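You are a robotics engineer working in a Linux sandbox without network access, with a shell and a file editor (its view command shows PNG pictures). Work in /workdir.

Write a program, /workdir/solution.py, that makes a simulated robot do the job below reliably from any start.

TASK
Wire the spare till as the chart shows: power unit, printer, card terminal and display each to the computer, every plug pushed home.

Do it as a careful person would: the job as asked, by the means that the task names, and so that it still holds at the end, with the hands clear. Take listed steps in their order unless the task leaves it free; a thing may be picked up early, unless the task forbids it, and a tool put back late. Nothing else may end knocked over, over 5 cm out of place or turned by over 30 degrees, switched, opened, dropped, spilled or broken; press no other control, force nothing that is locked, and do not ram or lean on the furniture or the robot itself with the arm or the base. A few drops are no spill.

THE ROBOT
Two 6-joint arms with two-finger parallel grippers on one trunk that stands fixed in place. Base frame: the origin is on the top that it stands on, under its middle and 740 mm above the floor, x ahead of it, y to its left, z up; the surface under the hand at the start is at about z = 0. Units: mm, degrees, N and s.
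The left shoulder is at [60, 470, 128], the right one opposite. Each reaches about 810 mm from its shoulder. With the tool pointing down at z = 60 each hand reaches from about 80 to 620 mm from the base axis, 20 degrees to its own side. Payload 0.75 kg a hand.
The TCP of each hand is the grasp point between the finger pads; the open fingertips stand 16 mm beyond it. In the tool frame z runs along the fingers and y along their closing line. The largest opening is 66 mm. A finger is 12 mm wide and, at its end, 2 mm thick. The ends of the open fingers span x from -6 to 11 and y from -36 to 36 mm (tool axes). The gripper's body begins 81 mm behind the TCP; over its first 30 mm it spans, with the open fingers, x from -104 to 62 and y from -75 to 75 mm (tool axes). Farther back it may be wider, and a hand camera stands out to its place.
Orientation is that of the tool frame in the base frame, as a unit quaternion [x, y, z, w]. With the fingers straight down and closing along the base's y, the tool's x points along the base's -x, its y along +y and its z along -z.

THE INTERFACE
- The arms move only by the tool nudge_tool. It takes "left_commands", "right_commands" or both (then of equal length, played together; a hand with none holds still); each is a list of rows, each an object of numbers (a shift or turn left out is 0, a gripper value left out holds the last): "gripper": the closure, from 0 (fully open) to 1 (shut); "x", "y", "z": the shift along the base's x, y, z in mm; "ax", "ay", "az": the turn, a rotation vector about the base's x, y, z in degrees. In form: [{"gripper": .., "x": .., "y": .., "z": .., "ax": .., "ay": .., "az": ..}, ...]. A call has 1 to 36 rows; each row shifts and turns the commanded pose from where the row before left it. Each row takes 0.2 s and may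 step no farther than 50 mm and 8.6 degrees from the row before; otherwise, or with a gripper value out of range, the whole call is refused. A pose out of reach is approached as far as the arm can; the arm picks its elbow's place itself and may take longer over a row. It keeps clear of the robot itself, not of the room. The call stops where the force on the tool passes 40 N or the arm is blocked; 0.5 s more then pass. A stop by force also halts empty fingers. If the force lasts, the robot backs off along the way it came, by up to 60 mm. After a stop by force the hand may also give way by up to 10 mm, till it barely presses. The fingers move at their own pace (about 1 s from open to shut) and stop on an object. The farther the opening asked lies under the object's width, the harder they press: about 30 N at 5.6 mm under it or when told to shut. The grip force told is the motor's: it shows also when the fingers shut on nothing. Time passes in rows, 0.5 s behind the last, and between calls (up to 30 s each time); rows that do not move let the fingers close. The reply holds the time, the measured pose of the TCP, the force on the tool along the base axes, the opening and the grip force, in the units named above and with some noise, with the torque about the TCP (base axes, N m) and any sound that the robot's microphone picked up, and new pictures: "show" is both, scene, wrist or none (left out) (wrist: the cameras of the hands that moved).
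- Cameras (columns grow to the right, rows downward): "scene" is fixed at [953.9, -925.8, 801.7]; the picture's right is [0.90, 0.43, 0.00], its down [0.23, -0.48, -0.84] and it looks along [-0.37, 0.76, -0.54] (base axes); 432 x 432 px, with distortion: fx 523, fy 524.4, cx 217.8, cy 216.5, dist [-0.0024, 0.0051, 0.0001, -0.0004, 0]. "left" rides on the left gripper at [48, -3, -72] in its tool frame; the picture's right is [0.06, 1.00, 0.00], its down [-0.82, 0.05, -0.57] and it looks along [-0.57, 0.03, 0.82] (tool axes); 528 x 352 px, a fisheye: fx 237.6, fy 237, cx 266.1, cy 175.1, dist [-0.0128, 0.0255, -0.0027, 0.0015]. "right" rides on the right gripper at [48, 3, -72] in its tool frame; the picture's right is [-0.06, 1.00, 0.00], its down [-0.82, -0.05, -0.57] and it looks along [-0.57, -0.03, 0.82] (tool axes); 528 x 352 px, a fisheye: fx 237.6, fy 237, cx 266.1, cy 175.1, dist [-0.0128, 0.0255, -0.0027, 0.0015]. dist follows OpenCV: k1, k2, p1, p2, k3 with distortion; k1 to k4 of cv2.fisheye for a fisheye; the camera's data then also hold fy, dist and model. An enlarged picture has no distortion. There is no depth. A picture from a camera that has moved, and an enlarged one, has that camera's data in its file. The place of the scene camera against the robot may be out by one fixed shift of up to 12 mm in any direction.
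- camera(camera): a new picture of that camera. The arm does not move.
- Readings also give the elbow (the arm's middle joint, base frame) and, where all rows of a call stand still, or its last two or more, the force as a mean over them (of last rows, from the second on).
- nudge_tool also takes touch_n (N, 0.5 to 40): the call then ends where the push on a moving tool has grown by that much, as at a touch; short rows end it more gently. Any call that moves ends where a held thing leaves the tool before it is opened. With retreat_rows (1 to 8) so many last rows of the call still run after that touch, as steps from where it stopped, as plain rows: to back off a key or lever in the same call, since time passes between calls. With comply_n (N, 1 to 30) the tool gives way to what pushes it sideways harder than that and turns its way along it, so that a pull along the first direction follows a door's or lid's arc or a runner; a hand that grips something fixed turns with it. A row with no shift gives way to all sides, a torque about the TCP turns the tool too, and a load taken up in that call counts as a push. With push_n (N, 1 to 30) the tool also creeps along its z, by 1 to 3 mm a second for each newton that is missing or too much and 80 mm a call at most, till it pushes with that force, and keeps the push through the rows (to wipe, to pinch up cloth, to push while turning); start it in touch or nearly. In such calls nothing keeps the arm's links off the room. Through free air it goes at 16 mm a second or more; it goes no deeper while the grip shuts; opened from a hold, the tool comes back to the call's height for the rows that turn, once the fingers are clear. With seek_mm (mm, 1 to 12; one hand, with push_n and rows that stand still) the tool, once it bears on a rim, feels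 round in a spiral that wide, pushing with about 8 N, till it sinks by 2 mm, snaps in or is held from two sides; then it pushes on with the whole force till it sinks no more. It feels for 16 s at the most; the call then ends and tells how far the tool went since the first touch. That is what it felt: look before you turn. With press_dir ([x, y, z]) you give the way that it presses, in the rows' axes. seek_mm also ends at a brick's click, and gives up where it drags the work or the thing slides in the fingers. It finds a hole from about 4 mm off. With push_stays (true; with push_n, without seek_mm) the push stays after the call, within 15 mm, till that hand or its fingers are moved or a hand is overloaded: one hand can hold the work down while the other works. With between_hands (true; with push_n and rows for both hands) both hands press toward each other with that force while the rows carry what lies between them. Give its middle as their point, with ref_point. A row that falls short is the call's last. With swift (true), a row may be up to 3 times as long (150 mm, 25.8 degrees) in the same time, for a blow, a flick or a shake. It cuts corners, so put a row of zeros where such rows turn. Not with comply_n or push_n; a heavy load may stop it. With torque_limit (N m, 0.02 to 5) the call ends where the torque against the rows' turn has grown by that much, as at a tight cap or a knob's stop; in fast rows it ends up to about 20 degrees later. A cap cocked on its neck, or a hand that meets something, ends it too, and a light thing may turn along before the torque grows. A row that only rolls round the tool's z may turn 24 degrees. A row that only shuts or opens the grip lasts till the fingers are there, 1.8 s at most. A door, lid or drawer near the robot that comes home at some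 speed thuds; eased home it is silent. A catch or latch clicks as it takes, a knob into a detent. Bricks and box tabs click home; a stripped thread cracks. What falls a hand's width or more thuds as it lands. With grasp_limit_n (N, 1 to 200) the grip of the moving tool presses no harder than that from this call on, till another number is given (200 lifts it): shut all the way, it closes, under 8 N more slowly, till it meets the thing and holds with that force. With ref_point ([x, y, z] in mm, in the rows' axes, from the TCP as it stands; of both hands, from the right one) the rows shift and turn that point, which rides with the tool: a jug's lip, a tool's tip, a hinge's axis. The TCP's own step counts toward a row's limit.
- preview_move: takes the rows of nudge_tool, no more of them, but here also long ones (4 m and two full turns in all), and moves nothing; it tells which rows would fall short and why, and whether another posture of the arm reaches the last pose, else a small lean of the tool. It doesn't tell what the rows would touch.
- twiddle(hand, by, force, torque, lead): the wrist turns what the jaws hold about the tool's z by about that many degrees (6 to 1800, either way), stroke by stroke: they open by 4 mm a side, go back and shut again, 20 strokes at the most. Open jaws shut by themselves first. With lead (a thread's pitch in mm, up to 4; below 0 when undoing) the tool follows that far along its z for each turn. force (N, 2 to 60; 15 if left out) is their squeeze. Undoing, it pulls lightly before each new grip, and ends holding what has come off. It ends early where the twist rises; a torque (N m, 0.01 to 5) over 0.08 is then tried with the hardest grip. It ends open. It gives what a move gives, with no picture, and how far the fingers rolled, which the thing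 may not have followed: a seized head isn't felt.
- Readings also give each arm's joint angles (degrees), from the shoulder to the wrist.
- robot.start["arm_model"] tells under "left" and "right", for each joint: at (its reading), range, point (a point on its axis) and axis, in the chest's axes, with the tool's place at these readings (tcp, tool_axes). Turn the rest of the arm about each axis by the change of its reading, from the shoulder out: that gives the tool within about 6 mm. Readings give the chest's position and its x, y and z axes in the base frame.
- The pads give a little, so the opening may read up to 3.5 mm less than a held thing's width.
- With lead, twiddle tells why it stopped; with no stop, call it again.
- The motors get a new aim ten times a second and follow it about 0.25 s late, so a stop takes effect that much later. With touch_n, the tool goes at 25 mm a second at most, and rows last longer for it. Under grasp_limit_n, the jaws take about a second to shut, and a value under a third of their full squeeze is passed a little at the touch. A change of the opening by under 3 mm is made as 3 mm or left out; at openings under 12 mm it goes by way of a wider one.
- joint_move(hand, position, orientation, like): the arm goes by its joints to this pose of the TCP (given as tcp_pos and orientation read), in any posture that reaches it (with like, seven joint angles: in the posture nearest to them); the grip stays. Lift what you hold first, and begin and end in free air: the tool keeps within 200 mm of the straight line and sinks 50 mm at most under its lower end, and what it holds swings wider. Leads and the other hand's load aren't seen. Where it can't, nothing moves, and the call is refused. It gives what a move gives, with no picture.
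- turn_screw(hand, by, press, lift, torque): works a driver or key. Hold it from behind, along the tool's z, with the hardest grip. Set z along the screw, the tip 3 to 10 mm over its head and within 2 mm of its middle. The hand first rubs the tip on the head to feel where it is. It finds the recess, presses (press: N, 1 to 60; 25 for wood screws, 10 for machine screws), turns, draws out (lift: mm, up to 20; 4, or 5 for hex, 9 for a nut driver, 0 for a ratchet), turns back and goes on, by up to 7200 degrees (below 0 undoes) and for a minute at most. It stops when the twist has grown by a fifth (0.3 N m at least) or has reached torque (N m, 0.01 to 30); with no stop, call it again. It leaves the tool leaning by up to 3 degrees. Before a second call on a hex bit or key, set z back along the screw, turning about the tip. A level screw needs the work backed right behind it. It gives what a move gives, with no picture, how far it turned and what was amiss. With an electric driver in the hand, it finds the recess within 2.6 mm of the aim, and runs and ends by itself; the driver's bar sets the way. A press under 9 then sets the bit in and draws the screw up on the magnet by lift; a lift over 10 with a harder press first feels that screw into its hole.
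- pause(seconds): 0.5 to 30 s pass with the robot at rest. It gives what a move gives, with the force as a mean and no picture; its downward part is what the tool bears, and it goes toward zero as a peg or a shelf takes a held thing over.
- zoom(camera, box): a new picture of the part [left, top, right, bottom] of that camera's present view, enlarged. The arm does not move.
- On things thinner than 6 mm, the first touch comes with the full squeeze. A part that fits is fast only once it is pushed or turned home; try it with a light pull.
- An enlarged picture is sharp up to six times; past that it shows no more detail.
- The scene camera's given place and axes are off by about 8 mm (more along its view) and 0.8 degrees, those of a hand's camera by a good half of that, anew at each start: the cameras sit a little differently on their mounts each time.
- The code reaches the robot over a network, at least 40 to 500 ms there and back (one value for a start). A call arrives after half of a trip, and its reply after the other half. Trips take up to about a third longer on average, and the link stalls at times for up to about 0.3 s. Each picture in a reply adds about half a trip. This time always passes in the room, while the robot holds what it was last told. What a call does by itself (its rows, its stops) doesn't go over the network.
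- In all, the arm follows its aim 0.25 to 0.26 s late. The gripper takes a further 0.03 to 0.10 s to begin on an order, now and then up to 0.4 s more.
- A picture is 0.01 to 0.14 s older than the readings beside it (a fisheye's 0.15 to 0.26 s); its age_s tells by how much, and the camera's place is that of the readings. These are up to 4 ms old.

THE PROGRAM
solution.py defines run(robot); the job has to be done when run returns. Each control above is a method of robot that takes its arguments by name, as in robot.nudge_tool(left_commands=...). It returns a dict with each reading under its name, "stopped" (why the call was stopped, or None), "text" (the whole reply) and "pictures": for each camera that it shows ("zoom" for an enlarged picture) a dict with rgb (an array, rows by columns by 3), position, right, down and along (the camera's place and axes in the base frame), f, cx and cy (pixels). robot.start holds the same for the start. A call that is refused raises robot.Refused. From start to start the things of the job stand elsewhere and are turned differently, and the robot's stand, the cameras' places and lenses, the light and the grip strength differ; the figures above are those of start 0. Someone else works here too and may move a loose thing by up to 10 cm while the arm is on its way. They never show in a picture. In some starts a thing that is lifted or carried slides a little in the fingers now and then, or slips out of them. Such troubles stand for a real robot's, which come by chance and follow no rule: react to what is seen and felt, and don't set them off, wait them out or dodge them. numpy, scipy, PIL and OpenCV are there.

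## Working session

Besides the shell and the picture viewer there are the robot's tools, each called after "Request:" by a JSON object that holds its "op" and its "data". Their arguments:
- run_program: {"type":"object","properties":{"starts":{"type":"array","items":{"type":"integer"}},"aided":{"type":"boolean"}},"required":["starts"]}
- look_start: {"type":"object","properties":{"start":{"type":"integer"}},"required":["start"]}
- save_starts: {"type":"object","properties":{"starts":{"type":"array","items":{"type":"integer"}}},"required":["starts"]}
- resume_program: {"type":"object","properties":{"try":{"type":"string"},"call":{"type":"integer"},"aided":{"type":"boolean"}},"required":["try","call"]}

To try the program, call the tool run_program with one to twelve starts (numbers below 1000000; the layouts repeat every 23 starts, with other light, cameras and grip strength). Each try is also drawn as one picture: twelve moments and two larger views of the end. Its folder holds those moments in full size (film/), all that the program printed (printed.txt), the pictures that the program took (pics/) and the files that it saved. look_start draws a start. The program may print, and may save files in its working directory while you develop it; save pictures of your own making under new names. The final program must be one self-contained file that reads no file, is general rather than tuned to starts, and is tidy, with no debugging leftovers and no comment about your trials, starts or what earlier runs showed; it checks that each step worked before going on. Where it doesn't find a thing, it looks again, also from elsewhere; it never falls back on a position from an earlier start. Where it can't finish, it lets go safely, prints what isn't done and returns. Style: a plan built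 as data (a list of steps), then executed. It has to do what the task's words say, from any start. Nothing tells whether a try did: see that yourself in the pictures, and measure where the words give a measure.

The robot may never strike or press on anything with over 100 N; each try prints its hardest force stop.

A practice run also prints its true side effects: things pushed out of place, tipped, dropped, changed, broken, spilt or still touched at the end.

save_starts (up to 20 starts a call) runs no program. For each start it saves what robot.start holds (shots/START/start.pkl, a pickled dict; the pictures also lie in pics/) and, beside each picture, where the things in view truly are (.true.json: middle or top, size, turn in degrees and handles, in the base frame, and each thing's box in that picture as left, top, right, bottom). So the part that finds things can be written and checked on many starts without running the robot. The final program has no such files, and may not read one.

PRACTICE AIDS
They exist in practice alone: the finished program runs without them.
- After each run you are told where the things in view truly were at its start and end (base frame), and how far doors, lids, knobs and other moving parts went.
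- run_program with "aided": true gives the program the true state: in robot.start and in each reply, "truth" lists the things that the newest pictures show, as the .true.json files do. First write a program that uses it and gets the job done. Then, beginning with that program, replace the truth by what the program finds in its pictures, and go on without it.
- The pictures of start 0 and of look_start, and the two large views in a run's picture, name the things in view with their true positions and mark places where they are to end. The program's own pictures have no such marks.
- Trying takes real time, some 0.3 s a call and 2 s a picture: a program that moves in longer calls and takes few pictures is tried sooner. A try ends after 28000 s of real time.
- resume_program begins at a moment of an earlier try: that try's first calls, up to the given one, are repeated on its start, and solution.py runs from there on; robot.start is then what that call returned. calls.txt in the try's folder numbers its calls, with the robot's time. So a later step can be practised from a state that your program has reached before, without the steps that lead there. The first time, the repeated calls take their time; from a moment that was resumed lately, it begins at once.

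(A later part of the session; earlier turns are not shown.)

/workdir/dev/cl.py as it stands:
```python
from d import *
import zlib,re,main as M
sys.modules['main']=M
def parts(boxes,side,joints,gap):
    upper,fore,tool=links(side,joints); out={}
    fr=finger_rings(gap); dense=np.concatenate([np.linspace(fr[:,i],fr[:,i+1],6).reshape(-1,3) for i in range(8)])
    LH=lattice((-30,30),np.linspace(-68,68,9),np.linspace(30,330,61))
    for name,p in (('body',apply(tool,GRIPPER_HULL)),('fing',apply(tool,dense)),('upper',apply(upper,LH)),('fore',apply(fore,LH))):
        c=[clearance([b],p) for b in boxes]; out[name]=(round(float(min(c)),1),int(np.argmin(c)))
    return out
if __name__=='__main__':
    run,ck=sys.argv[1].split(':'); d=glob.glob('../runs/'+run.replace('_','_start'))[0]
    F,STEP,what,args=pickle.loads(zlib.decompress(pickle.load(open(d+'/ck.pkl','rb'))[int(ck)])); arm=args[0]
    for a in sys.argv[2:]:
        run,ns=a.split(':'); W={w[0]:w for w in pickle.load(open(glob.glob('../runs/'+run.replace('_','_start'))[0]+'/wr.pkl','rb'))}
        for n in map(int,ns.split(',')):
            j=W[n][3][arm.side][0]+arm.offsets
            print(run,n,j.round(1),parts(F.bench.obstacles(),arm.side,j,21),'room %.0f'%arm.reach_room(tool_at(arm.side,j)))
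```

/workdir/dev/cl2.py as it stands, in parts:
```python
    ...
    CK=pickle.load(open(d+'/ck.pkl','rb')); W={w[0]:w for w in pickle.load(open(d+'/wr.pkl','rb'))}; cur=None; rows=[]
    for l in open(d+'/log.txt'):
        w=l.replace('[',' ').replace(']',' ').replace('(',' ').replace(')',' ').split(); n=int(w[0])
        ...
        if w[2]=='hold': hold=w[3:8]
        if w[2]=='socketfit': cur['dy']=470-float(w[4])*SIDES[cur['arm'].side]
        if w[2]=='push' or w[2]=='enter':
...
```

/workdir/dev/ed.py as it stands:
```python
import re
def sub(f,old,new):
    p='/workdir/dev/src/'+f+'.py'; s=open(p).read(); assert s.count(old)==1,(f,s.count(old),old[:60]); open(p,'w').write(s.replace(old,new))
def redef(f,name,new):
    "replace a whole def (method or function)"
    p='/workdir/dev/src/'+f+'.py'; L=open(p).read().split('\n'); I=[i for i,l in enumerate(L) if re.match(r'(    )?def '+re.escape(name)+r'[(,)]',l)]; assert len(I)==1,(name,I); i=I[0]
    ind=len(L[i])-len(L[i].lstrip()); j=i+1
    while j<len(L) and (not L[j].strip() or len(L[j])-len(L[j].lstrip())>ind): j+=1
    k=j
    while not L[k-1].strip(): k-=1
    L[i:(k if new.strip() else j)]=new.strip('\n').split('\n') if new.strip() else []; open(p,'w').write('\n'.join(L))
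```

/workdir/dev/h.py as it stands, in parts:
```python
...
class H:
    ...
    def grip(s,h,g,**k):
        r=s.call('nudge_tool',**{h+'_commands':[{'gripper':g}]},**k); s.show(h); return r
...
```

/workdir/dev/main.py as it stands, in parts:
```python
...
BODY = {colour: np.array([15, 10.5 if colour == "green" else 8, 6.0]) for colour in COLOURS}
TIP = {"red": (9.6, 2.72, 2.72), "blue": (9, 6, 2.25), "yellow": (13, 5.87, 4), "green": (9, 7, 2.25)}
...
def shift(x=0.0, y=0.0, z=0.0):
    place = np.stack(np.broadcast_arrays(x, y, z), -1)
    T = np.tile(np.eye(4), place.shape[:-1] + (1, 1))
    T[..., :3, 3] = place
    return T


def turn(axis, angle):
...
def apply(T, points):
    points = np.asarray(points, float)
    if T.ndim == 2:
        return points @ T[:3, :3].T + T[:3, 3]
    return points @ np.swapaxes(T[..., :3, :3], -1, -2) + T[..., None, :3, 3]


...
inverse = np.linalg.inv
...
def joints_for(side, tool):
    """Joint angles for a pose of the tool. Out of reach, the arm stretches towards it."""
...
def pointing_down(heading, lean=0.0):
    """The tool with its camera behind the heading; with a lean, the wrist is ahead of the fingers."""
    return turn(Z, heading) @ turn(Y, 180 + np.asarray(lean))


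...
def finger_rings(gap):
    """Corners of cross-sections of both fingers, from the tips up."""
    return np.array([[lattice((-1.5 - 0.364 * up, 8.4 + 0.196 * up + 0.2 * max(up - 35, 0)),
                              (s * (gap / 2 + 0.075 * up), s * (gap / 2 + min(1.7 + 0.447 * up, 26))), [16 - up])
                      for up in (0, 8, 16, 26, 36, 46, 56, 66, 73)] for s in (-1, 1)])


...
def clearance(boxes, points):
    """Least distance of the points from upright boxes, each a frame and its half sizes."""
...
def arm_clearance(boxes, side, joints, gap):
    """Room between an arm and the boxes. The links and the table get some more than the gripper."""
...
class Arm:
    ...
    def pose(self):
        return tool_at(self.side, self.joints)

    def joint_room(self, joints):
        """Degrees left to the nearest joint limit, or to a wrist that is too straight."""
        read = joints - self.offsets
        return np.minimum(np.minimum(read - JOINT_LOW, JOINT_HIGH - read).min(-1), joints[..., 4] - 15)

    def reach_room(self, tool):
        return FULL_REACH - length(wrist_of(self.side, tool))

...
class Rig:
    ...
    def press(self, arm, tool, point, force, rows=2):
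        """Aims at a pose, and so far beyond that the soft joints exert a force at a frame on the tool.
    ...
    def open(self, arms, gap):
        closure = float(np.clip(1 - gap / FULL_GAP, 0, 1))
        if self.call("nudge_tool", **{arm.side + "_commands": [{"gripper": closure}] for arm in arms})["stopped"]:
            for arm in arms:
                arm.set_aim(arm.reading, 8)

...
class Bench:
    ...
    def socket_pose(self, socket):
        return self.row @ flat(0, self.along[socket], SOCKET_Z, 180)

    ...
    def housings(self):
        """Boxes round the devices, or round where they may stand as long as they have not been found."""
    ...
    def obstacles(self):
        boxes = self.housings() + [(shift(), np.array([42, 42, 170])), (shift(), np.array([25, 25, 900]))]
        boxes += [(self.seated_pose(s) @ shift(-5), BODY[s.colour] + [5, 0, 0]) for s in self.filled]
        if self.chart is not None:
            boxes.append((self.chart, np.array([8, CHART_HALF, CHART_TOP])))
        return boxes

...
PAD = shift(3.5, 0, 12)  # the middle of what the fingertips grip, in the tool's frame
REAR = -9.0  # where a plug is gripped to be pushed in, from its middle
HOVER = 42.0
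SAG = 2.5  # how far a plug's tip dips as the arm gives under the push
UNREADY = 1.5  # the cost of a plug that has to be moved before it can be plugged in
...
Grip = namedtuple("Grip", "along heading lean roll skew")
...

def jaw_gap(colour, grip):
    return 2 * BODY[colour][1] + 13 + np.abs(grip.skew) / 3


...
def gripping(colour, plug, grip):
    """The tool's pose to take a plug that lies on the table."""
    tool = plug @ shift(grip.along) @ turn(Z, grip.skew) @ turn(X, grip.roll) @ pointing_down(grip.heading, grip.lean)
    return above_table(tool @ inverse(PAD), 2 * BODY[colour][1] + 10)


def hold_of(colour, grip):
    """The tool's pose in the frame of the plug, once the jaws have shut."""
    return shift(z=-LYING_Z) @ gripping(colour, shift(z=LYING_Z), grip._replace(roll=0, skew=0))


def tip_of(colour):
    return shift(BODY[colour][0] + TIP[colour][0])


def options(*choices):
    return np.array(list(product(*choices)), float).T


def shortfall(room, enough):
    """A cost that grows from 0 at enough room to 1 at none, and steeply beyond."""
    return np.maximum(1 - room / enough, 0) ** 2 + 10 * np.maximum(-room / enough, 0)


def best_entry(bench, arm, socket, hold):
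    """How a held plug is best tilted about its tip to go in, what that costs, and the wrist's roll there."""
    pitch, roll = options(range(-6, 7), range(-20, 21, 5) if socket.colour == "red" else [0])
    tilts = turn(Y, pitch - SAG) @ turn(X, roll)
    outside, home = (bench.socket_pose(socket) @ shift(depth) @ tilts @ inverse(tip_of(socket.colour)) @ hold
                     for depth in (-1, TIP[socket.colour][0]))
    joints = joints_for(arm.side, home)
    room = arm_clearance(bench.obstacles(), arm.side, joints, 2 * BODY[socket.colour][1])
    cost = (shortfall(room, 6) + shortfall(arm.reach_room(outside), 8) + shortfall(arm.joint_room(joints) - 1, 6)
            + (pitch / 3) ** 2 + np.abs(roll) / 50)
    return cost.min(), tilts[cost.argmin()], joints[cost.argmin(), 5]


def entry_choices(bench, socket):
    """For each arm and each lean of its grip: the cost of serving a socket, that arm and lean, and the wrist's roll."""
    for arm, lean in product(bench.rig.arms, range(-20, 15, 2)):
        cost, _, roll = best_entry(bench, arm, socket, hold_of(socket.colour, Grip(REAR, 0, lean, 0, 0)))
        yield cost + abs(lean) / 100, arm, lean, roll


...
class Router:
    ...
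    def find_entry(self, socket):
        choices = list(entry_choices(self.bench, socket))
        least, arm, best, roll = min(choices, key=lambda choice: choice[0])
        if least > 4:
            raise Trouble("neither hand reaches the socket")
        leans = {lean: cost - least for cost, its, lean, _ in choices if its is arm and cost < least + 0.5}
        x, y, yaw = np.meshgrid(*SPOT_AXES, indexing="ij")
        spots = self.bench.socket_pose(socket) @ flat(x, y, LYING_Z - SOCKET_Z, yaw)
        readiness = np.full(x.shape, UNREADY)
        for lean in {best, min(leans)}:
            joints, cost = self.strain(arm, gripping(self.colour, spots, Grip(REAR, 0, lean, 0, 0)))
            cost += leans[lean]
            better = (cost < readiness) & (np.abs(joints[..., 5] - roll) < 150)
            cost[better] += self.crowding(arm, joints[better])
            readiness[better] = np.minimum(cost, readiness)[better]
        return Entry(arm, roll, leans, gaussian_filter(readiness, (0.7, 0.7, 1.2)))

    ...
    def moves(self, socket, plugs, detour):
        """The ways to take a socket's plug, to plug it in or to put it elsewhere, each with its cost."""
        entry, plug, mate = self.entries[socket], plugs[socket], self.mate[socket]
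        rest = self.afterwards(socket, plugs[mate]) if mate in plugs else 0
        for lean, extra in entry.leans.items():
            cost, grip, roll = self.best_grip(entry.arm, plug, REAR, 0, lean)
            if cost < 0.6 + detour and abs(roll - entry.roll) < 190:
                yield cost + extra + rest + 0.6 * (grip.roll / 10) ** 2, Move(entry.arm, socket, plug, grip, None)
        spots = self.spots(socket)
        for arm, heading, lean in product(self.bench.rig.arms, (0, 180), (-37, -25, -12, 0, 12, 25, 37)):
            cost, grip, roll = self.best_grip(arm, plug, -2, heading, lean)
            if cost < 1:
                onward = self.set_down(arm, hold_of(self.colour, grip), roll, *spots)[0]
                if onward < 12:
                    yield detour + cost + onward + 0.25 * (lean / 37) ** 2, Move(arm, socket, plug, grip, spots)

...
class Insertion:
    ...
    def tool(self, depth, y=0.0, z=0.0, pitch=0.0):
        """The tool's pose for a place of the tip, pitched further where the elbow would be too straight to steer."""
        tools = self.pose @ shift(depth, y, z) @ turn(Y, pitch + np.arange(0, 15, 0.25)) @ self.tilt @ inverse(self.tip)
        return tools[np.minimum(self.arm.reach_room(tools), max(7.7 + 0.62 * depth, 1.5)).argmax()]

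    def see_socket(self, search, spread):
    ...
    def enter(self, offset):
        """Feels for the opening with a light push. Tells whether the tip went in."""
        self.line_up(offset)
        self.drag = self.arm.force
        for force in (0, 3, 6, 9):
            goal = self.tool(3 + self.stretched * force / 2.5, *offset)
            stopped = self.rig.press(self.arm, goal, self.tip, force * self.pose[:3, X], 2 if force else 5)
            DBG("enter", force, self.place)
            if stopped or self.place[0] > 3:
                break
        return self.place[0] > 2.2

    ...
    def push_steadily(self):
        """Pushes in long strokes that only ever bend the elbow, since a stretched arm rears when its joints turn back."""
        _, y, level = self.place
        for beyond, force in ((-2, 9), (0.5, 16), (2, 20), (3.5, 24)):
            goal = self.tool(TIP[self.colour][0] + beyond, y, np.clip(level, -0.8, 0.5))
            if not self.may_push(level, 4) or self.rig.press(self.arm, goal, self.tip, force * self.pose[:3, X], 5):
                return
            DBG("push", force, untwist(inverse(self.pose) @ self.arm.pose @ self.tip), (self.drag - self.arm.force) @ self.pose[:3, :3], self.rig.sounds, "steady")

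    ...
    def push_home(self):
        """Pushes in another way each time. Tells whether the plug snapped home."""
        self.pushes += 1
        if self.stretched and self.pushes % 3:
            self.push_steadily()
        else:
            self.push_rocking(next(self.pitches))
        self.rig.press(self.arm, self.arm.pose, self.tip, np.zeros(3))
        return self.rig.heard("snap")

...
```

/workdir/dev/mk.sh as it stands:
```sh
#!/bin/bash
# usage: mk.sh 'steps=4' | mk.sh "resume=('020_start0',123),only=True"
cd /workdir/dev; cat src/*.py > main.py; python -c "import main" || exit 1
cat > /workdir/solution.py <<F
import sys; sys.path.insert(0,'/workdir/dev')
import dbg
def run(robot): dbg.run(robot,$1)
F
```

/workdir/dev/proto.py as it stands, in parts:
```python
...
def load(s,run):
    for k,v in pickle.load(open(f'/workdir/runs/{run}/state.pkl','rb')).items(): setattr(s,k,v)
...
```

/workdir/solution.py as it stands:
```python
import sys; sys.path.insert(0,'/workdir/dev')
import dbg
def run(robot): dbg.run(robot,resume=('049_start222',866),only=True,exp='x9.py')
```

```bash
cd /workdir/dev; cat > e.py <<'E'
from ed import *
sub('e_grips','''REAR = -9.0  # where a plug is gripped to be pushed in, from its middle
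''','''REAR = -9.0  # where a plug is gripped to be pushed in, from its middle
FINGER_EDGE = np.linspace(*finger_rings(0)[0, [0, -1], 0], 74)  # the slanting one that faces a device's top edge
''')
sub('e_grips','''def jaw_gap(colour, grip):''','''def rear_grip(lean):
    """A grip to push a plug in. The more the fingers lean over the device, the farther back they have to be."""
    return Grip(REAR - np.clip(lean / 2, 0, 2), 0, lean, 0, 0)


def jaw_gap(colour, grip):''')
sub('e_grips','''    """The tool's pose to take a plug that lies on the table."""
    tool = plug @ shift(grip.along) @ turn(Z, grip.skew) @ turn(X, grip.roll) @ pointing_down(grip.heading, grip.lean)
''','''    """The tool's pose to take a plug that lies on the table. A grip far back is as much higher, too."""
    pads = plug @ shift(grip.along, 0, max(REAR - grip.along, 0))
    tool = pads @ turn(Z, grip.skew) @ turn(X, grip.roll) @ pointing_down(grip.heading, grip.lean)
''')
sub('e_grips','''    cost = (shortfall(room, 6) + shortfall(arm.reach_room(outside), 8) + shortfall(arm.joint_room(joints) - 1, 6)
            + (pitch / 3) ** 2 + np.abs(roll) / 50)
''','''    cost = (shortfall(room + 2, 8) + shortfall(clearance(bench.housings(), apply(home, FINGER_EDGE)) - 0.5, 4.5)
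            + shortfall(arm.reach_room(outside) - 3, 9) + shortfall(arm.joint_room(joints) - 1, 6)
            + (pitch / 3) ** 2 + np.abs(roll) / 50)
'''.replace('room + 2, 8','room, 6'))
sub('e_grips','hold_of(socket.colour, Grip(REAR, 0, lean, 0, 0))','hold_of(socket.colour, rear_grip(lean))')
sub('e_grips','spots, Grip(REAR, 0, lean, 0, 0))','spots, rear_grip(lean))')
sub('e_grips','entry.arm, plug, REAR, 0, lean)','entry.arm, plug, *rear_grip(lean)[:3])')
sub('f_job','Grip(REAR, 0, lean, 0, 0)','rear_grip(lean)')
E
python e.py; ./mk.sh ''; cat > en.py <<'E'
from cl import *
for d in sorted(sum([glob.glob('../runs/'+p) for p in sys.argv[1:]],[])):
    CK=pickle.load(open(d+'/ck.pkl','rb')); F=pickle.loads(zlib.decompress(CK[max(CK)]))[0]; b=F.bench; b.filled=set(); s=d[-3:]
    for sock in sorted(b.along,key=b.along.get):
        c,arm,lean,_=min(entry_choices(b,sock),key=lambda c:c[0]); hold=hold_of(sock.colour,rear_grip(lean)); tilt=best_entry(b,arm,sock,hold)[1]
        o,h=(b.socket_pose(sock)@shift(dd)@tilt@inverse(tip_of(sock.colour))@hold for dd in(-1,TIP[sock.colour][0]))
        s+=' |%s%s %.1f l%d p%.0f e%.1f'%(sock.colour[0],sock.device[:2],c,lean,np.degrees(np.arcsin(tilt[0,2]))+SAG,clearance(b.housings(),apply(h,FINGER_EDGE)))+(' r%.0f'%arm.reach_room(o) if arm.reach_room(o)<25 else '')
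    print(s)
E
python en.py '049*'; ls -d ../runs/*start216 ../runs/*start9 ../runs/*start32 ../runs/*start213 ../runs/*start200
```

```text
205 |rpo 0.0 l0 p0 e6.1 |bpr 0.1 l-6 p0 e5.2 |rco 0.4 l-8 p0 e11.3 r13 |bco 13.1 l8 p1 e1.7 r8 |yco 1.8 l-6 p-1 e10.5 r3 |gco 0.0 l0 p0 e5.5 |yca 0.0 l0 p0 e5.5 |gdi 0.0 l0 p0 e6.2
214 |rpo 1.5 l0 p0 e6.1 |bpr 12.8 l-10 p2 e7.7 |rco 3.3 l-12 p0 e14.2 r10 |bco 22.1 l2 p2 e4.3 |yco 26.9 l10 p1 e0.4 r6 |gco 0.8 l8 p0 e2.2 r8 |yca 0.0 l0 p0 e5.5 |gdi 0.0 l0 p0 e6.2
215 |rpo 0.0 l0 p0 e6.1 |bpr 0.1 l-6 p0 e5.2 |rco 0.0 l0 p0 e5.5 |bco 0.0 l-2 p0 e7.0 r15 |yco 15.4 l10 p3 e-0.4 r11 |gco 1.4 l8 p1 e1.7 r5 |yca 0.0 l0 p0 e5.5 |gdi 0.0 l0 p0 e6.2
217 |rpo 0.2 l2 p0 e6.0 |bpr 8.4 l-16 p1 e15.3 |rco 4.2 l-20 p-1 e17.8 r13 |bco 14.7 l-2 p0 e7.0 r20 |yco 15.3 l8 p1 e1.6 r6 |gco 1.0 l8 p1 e1.7 r8 |yca 0.0 l0 p0 e5.5 |gdi 0.0 l0 p0 e6.2
218 |rpo 0.0 l0 p0 e6.1 |bpr 0.1 l-6 p0 e5.2 |rco 0.0 l0 p0 e5.5 |bco 0.0 l0 p0 e5.5 |yco 1.1 l8 p1 e1.6 r7 |gco 12.0 l6 p1 e3.1 r8 |yca 0.1 l-6 p0 e9.9 |gdi 0.0 l0 p0 e6.2
219 |rpo 0.0 l0 p0 e6.1 |bpr 0.1 l-6 p0 e5.2 |rco 0.0 l0 p0 e5.5 |bco 0.0 l0 p0 e5.5 |yco 1.3 l8 p1 e1.6 r6 |gco 13.3 l6 p1 e3.1 r11 |yca 0.0 l0 p0 e5.5 |gdi 0.0 l0 p0 e6.2
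220 |rpo 5.8 l-18 p0 e17.9 |bpr 8.9 l-12 p1 e10.9 |rco 8.8 l-20 p-6 e17.4 r16 |bco 19.6 l-4 p-1 e9.1 r8 |yco 25.4 l10 p-1 e1.1 r2 |gco 0.4 l6 p1 e3.1 r9 |yca 0.0 l0 p0 e5.5 |gdi 0.0 l0 p0 e6.2
221 |rpo 0.0 l0 p0 e6.1 |bpr 0.2 l-20 p0 e17.9 |rco 1.3 l-20 p-1 e17.8 r22 |bco 14.3 l4 p0 e5.2 r2 |yco 0.8 l8 p0 e2.1 r8 |gco 0.0 l0 p0 e5.5 |yca 0.0 l0 p0 e5.5 |gdi 0.0 l0 p0 e6.2
222 |rpo 7.9 l12 p4 e-0.9 |bpr 15.0 l-20 p-2 e17.7 |rco 11.0 l-12 p0 e14.2 |bco 14.8 l8 p2 e1.2 |yco 20.4 l-6 p-1 e10.5 r4 |gco 23.5 l10 p2 e-0.2 r15 |yca 0.0 l0 p0 e5.5 r24 |gdi 0.0 l0 p0 e6.2
223 |rpo 0.0 l0 p0 e6.1 |bpr 0.1 l-6 p0 e5.2 |rco 0.0 l0 p0 e5.5 |bco 0.0 l0 p0 e5.5 r21 |yco 3.9 l-2 p0 e7.0 r15 |gco 0.0 l-2 p0 e7.0 |yca 0.0 l0 p0 e5.5 |gdi 0.0 l0 p0 e6.2
224 |rpo 0.0 l0 p0 e6.1 |bpr 0.1 l-6 p0 e5.2 |rco 0.0 l0 p0 e5.5 |bco 0.0 l0 p0 e5.5 r23 |yco 1.8 l8 p1 e1.6 r3 |gco 13.2 l8 p0 e2.2 r15 |yca 10.3 l2 p2 e4.3 |gdi 0.0 l0 p0 e6.2
225 |rpo 0.0 l0 p0 e6.1 |bpr 10.7 l-16 p0 e16.3 |rco 4.1 l-20 p-1 e17.8 r12 |bco 16.7 l-6 p0 e10.0 r9 |yco 13.3 l10 p1 e0.4 r10 |gco 1.0 l8 p1 e1.7 r8 |yca 0.0 l0 p0 e5.5 |gdi 0.0 l0 p0 e6.2
../runs/005_start9
../runs/009_start32
../runs/026_start9
../runs/030_start9
../runs/033_start9
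../runs/034_start32
../runs/041_start200
../runs/042_start200
../runs/045_start200
../runs/046_start213
../runs/048_start216
```

```bash
cd /workdir/dev; sed -i 's/b.filled=set();/b.filled=set(); b.chart=CHART_ASIDE;/; s/        s+=. |%s%s/        if c>0.03: s+='"'"' |%s%s/' en.py; python en.py '049*' '046*'
```

```text
202 |bpr 0.1 l-6 p0 e5.2 |yco 1.4 l8 p1 e1.6 r5 |gco 1.0 l8 p1 e1.7 r8
203 |rpo 0.2 l0 p0 e6.1 |bpr 0.1 l-6 p0 e5.2 |yca 0.6 l6 p1 e3.1 r8
204 |rpo 0.1 l0 p0 e6.0 |bpr 0.1 l-6 p0 e5.2 |gco 2.1 l10 p0 e0.7 r4Traceback (most recent call last):
  File "/workdir/dev/en.py", line 5, in <module>
    c,arm,lean,_=min(entry_choices(b,sock),key=lambda c:c[0]); hold=hold_of(sock.colour,rear_grip(lean)); tilt=best_entry(b,arm,sock,hold)[1]
                 ~~~^^^^^^^^^^^^^^^^^^^^^^^^^^^^^^^^^^^^^^^^^
  File "/workdir/dev/main.py", line 1199, in entry_choices
    cost, _, roll = best_entry(bench, arm, socket, hold_of(socket.colour, rear_grip(lean)))
                    ~~~~~~~~~~^^^^^^^^^^^^^^^^^^^^^^^^^^^^^^^^^^^^^^^^^^^^^^^^^^^^^^^^^^^^^
  File "/workdir/dev/main.py", line 1186, in best_entry
    outside, home = (bench.socket_pose(socket) @ shift(depth) @ tilts @ inverse(tip_of(socket.colour)) @ hold
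    ^^^^^^^^^^^^^
  File "/workdir/dev/main.py", line 1186, in <genexpr>
    outside, home = (bench.socket_pose(socket) @ shift(depth) @ tilts @ inverse(tip_of(socket.colour)) @ hold
                     ~~~~~~~~~~~~~~~~~^^^^^^^^
  File "/workdir/dev/main.py", line 940, in socket_pose
    return self.row @ flat(0, self.along[socket], SOCKET_Z, 180)
           ~~~~~~~~~^~~~~~~~~~~~~~~~~~~~~~~~~~~~~~~~~~~~~~~~~~~~
ValueError: matmul: Input operand 0 does not have enough dimensions (has 0, gufunc core with signature (n?,k),(k,m?)->(n?,m?) requires 1)
```

```bash
cd /workdir/dev; cat > ti.py <<'E'
from cl import *
R=[]
for d in sorted(sum([glob.glob('../runs/'+p) for p in sys.argv[1:]],[])):
    V=pickle.load(open(d+'/views.pkl','rb')) if os.path.exists(d+'/views.pkl') else None
    side=None; k=0
    for l in open(d+'/log.txt'):
        w=l.replace('[',' ').replace(']',' ').replace('(',' ').replace(')',' ').split(); n=int(w[0])
        if w[2]=='PLUG': side,col,k=w[3],w[4],0
        if w[2]=='hold' and side: hn=n; T=np.array(list(map(float,w[11:]))).reshape(-1,5); lean=float(w[6])
        if w[2]=='socketfit' and side:
            k+=1; sy=float(w[4])
            if k==3 and len(T):
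                t=T[np.abs(T[:,1]-sy).argmin()]; tool=V[hn]['tool']; tl=np.degrees(np.arctan2(tool[0,2],-tool[2,2]))
                R.append((470-sy*SIDES[side],COLOURS.index(col),tl-lean,90-t[4],float(w[7]),float(w[5]),float(w[3]),lean))
R=np.array(R)
for lo,hi in((0,200),(200,320),(320,420),(420,600)):
    S=R[(R[:,0]>lo)&(R[:,0]<hi)]; e=S[:,3]-S[:,2]; e2=S[:,3]-(S[:,2]-S[:,4])
    print(lo,len(S),'true tipdown %.1f±%.1f'%(S[:,3].mean(),S[:,3].std()),'true-base %.1f±%.1f'%(e.mean(),e.std()),'true-rel %.1f±%.1f'%(e2.mean(),e2.std()),'sockpitch %.1f±%.1f z %.1f±%.1f'%(S[:,4].mean(),S[:,4].std(),S[:,5].mean(),S[:,5].std()))
for c in range(4):
    S=R[R[:,1]==c]; e=S[:,3]-S[:,2]; e2=e+S[:,4]; print(COLOURS[c],'%.1f±%.1f %.1f±%.1f'%(e.mean(),e.std(),e2.mean(),e2.std()))
E
ls ../runs/049_start222; sed -i '1a import os' ti.py; python ti.py '049*'
```

```text
calls.txt
ck.pkl
film
film.png
lag.pkl
log.txt
pics
printed.txt
solution.py
views0.pkl
views1.pkl
views2.pkl
views3.pkl
wr.pklTraceback (most recent call last):
  File "/workdir/dev/ti.py", line 14, in <module>
    t=T[np.abs(T[:,1]-sy).argmin()]; tool=V[hn]['tool']; tl=np.degrees(np.arctan2(tool[0,2],-tool[2,2]))
                                          ~^^^^
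TypeError: 'NoneType' object is not subscriptable
```

```bash
cd /workdir/dev; sed -i "s/    V=pickle.*/    V={k:v for f in glob.glob(d+'\/views*.pkl') for k,v in pickle.load(open(f,'rb')).items()}/" ti.py; python ti.py '049*'; grep -n "def fit_outline" -A28 src/b_vision.py
```

```text
0 15 true tipdown -1.1±1.2 true-base 0.4±1.1 true-rel 0.8±1.4 sockpitch 0.4±0.5 z 36.1±0.6
200 24 true tipdown -1.0±1.1 true-base 1.4±2.0 true-rel 2.2±2.1 sockpitch 0.7±0.5 z 36.1±0.7
320 34 true tipdown -1.4±1.3 true-base 0.7±1.6 true-rel 1.4±1.8 sockpitch 0.6±0.4 z 36.1±0.6
420 30 true tipdown -0.2±1.5 true-base 0.6±2.0 true-rel 1.8±2.3 sockpitch 1.1±0.6 z 35.8±1.1
red -0.0±0.6 0.2±0.6
blue 1.4±1.1 2.1±1.4
yellow 0.2±3.0 0.8±3.1
green 1.6±0.5 3.0±0.7
105:def fit_outline(view, pose, outline, find, reaches, spread, start=None):
106-    """Fits a thing's pose to the edges that are found about its outline.
107-
108-    Gives the pose and the shares of the visible and of the whole outline that lie on edges.
109-    """
110-    x = np.zeros(6) if start is None else untwist(inverse(pose) @ start)
111-    to_camera = inverse(view.pose) @ pose
112-    for reach in reaches:
113-        T = to_camera @ twist(x)
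114-        points, along, outward = outline(inverse(T)[:3, 3])
115-        uv, ahead, outside = (view.pixels(apply(T, points + d)) for d in (0, 0.1 * along, 0.1 * outward))
116-        normal = unit(ahead - uv)[:, ::-1] * [1, -1]
117-        normal *= np.where(np.sum(normal * (outside - uv), 1) < 0, -1, 1)[:, None]
118-        found, good = find(uv, normal, reach)
119-        shown = sample(view.hidden, found, 1) == 0
120-        good &= shown
121-        if good.sum() < 8:
122-            return pose, 0.0, 0.0
123-
124-        def misses(x):
125-            return np.sum((view.pixels(apply(to_camera @ twist(x), points[good])) - found[good]) * normal[good], 1)
126-
127-        x = solve(misses, x, spread, max(0.3, reach / 6))
128-    matched = np.sum(np.abs(misses(x)) < max(0.9, 0.45 * reach))
129-    return pose @ twist(x), matched / shown.sum(), matched / len(uv)
130-
131-
132-def edges_of(signal):
133-    def find(uv, normal, reach):
```

```bash
cd /workdir/dev; cat > e.py <<'E'
from ed import *
redef('e_grips','best_entry','''def best_entry(bench, arm, socket, hold):
    """How a held plug is best tilted about its tip to go home, what that costs, and the wrist's roll there."""
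    pitch, roll = options(range(-6, 7), range(-20, 21, 5) if socket.colour == "red" else [0])
    tilts = turn(Y, pitch - SAG) @ turn(X, roll)
    tools = bench.socket_pose(socket) @ shift(TIP[socket.colour][0]) @ tilts @ inverse(tip_of(socket.colour)) @ hold
    joints = joints_for(arm.side, tools)
    cost = (shortfall(arm_clearance(bench.obstacles(), arm.side, joints, 2 * BODY[socket.colour][1]), 6)
            + shortfall(clearance(bench.housings(), apply(tools, FINGER_EDGE)), 5)
            + shortfall(arm.reach_room(tools) - 7, 9) + shortfall(arm.joint_room(joints) - 1, 6)
            + (pitch / 3) ** 2 + np.abs(roll) / 50)
    return cost.min(), tilts[cost.argmin()], joints[cost.argmin(), 5]
''')
sub('f_job','''        return tools[np.minimum(self.arm.reach_room(tools), max(7.7 + 0.62 * depth, 1.5)).argmax()]
''','''        home = TIP[self.colour][0]
        room = np.interp(depth, (-11, 0, home, home + 10), (1.5, 8.3, 11, 17.2))
        return tools[np.minimum(self.arm.reach_room(tools), room).argmax()]
''')
sub('f_job','''        for force in (0, 3, 6, 9):
            goal = self.tool(3 + self.stretched * force / 2.5, *offset)
            stopped = self.rig.press(self.arm, goal, self.tip, force * self.pose[:3, X], 2 if force else 5)
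            DBG("enter", force, self.place)
''','''        for force, rows in ((1.2, 5), (4, 2), (7, 2), (10, 2)):
            goal = self.tool(2.5 + self.stretched * force / 4, *offset)
            stopped = self.rig.press(self.arm, goal, self.tip, force * self.pose[:3, X], rows)
            DBG("enter", int(force - 1), self.place)
''')
sub('f_job','((-2, 9), (0.5, 16), (2, 20), (3.5, 24))','((-2.5, 12), (0, 18), (1.5, 22), (3, 26))')
sub('f_job','self.stretched and self.pushes % 3','self.stretched and self.pushes % 2')
E
python e.py; ./mk.sh ''; python en.py '049*' '046*20[2346]'
```

```text
202 |bpr 0.1 l-6 p0 e5.2 |yco 0.7 l8 p0 e2.1 r3 |gco 0.7 l8 p0 e2.2 r5
203 |rpo 0.2 l0 p0 e6.1 |bpr 0.1 l-6 p0 e5.2 |yca 0.2 l6 p0 e3.6 r6
204 |rpo 0.1 l0 p0 e6.0 |bpr 0.1 l-6 p0 e5.2 |gco 1.5 l10 p1 e0.4 r6
206 |bpr 0.1 l-6 p0 e5.2 |yco 1.0 l8 p1 e1.6 r2 |gco 0.1 l6 p0 e3.7 r9
205 |bpr 0.1 l-6 p0 e5.2 |rco 0.2 l2 p0 e5.4 r11 |bco 0.7 l8 p0 e2.2 r5
214 |bpr 0.1 l-6 p0 e5.2 |yco 1.1 l8 p1 e1.6 r2 |gco 0.5 l8 p0 e2.2 r8
215 |bpr 0.1 l-6 p0 e5.2 |yco 1.1 l8 p1 e1.6 r2 |gco 1.0 l8 p1 e1.7 r5
217 |rpo 0.1 l4 p0 e5.9 |bpr 0.1 l-6 p0 e5.2 |yco 0.6 l8 p0 e2.1 r4 |gco 0.7 l8 p0 e2.2 r5
218 |bpr 0.1 l-6 p0 e5.2 |yco 0.6 l8 p0 e2.1 r5 |gco 0.3 l6 p0 e3.7 r6
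219 |bpr 0.1 l-6 p0 e5.2 |yco 0.7 l8 p0 e2.1 r4 |gco 0.1 l6 p0 e3.7 r9
220 |bpr 0.1 l-6 p0 e5.2 |yco 1.0 l8 p1 e1.6 r2 |gco 0.2 l6 p0 e3.7 r7
221 |bpr 0.1 l-6 p0 e5.2 |bco 0.2 l6 p0 e3.7 r7 |yco 0.3 l6 p0 e3.6 r3
222 |rpo 0.1 l2 p0 e5.8 |bpr 0.1 l-6 p0 e5.2 |gco 0.7 l8 p0 e2.2 r6
223 |bpr 0.1 l-6 p0 e5.2
224 |bpr 0.1 l-6 p0 e5.2 |yco 0.9 l8 p1 e1.6 r3 |gco 0.1 l6 p0 e3.7 r10
225 |bpr 0.1 l-6 p0 e5.2 |yco 0.7 l8 p0 e2.1 r3 |gco 0.7 l8 p0 e2.2 r6
```

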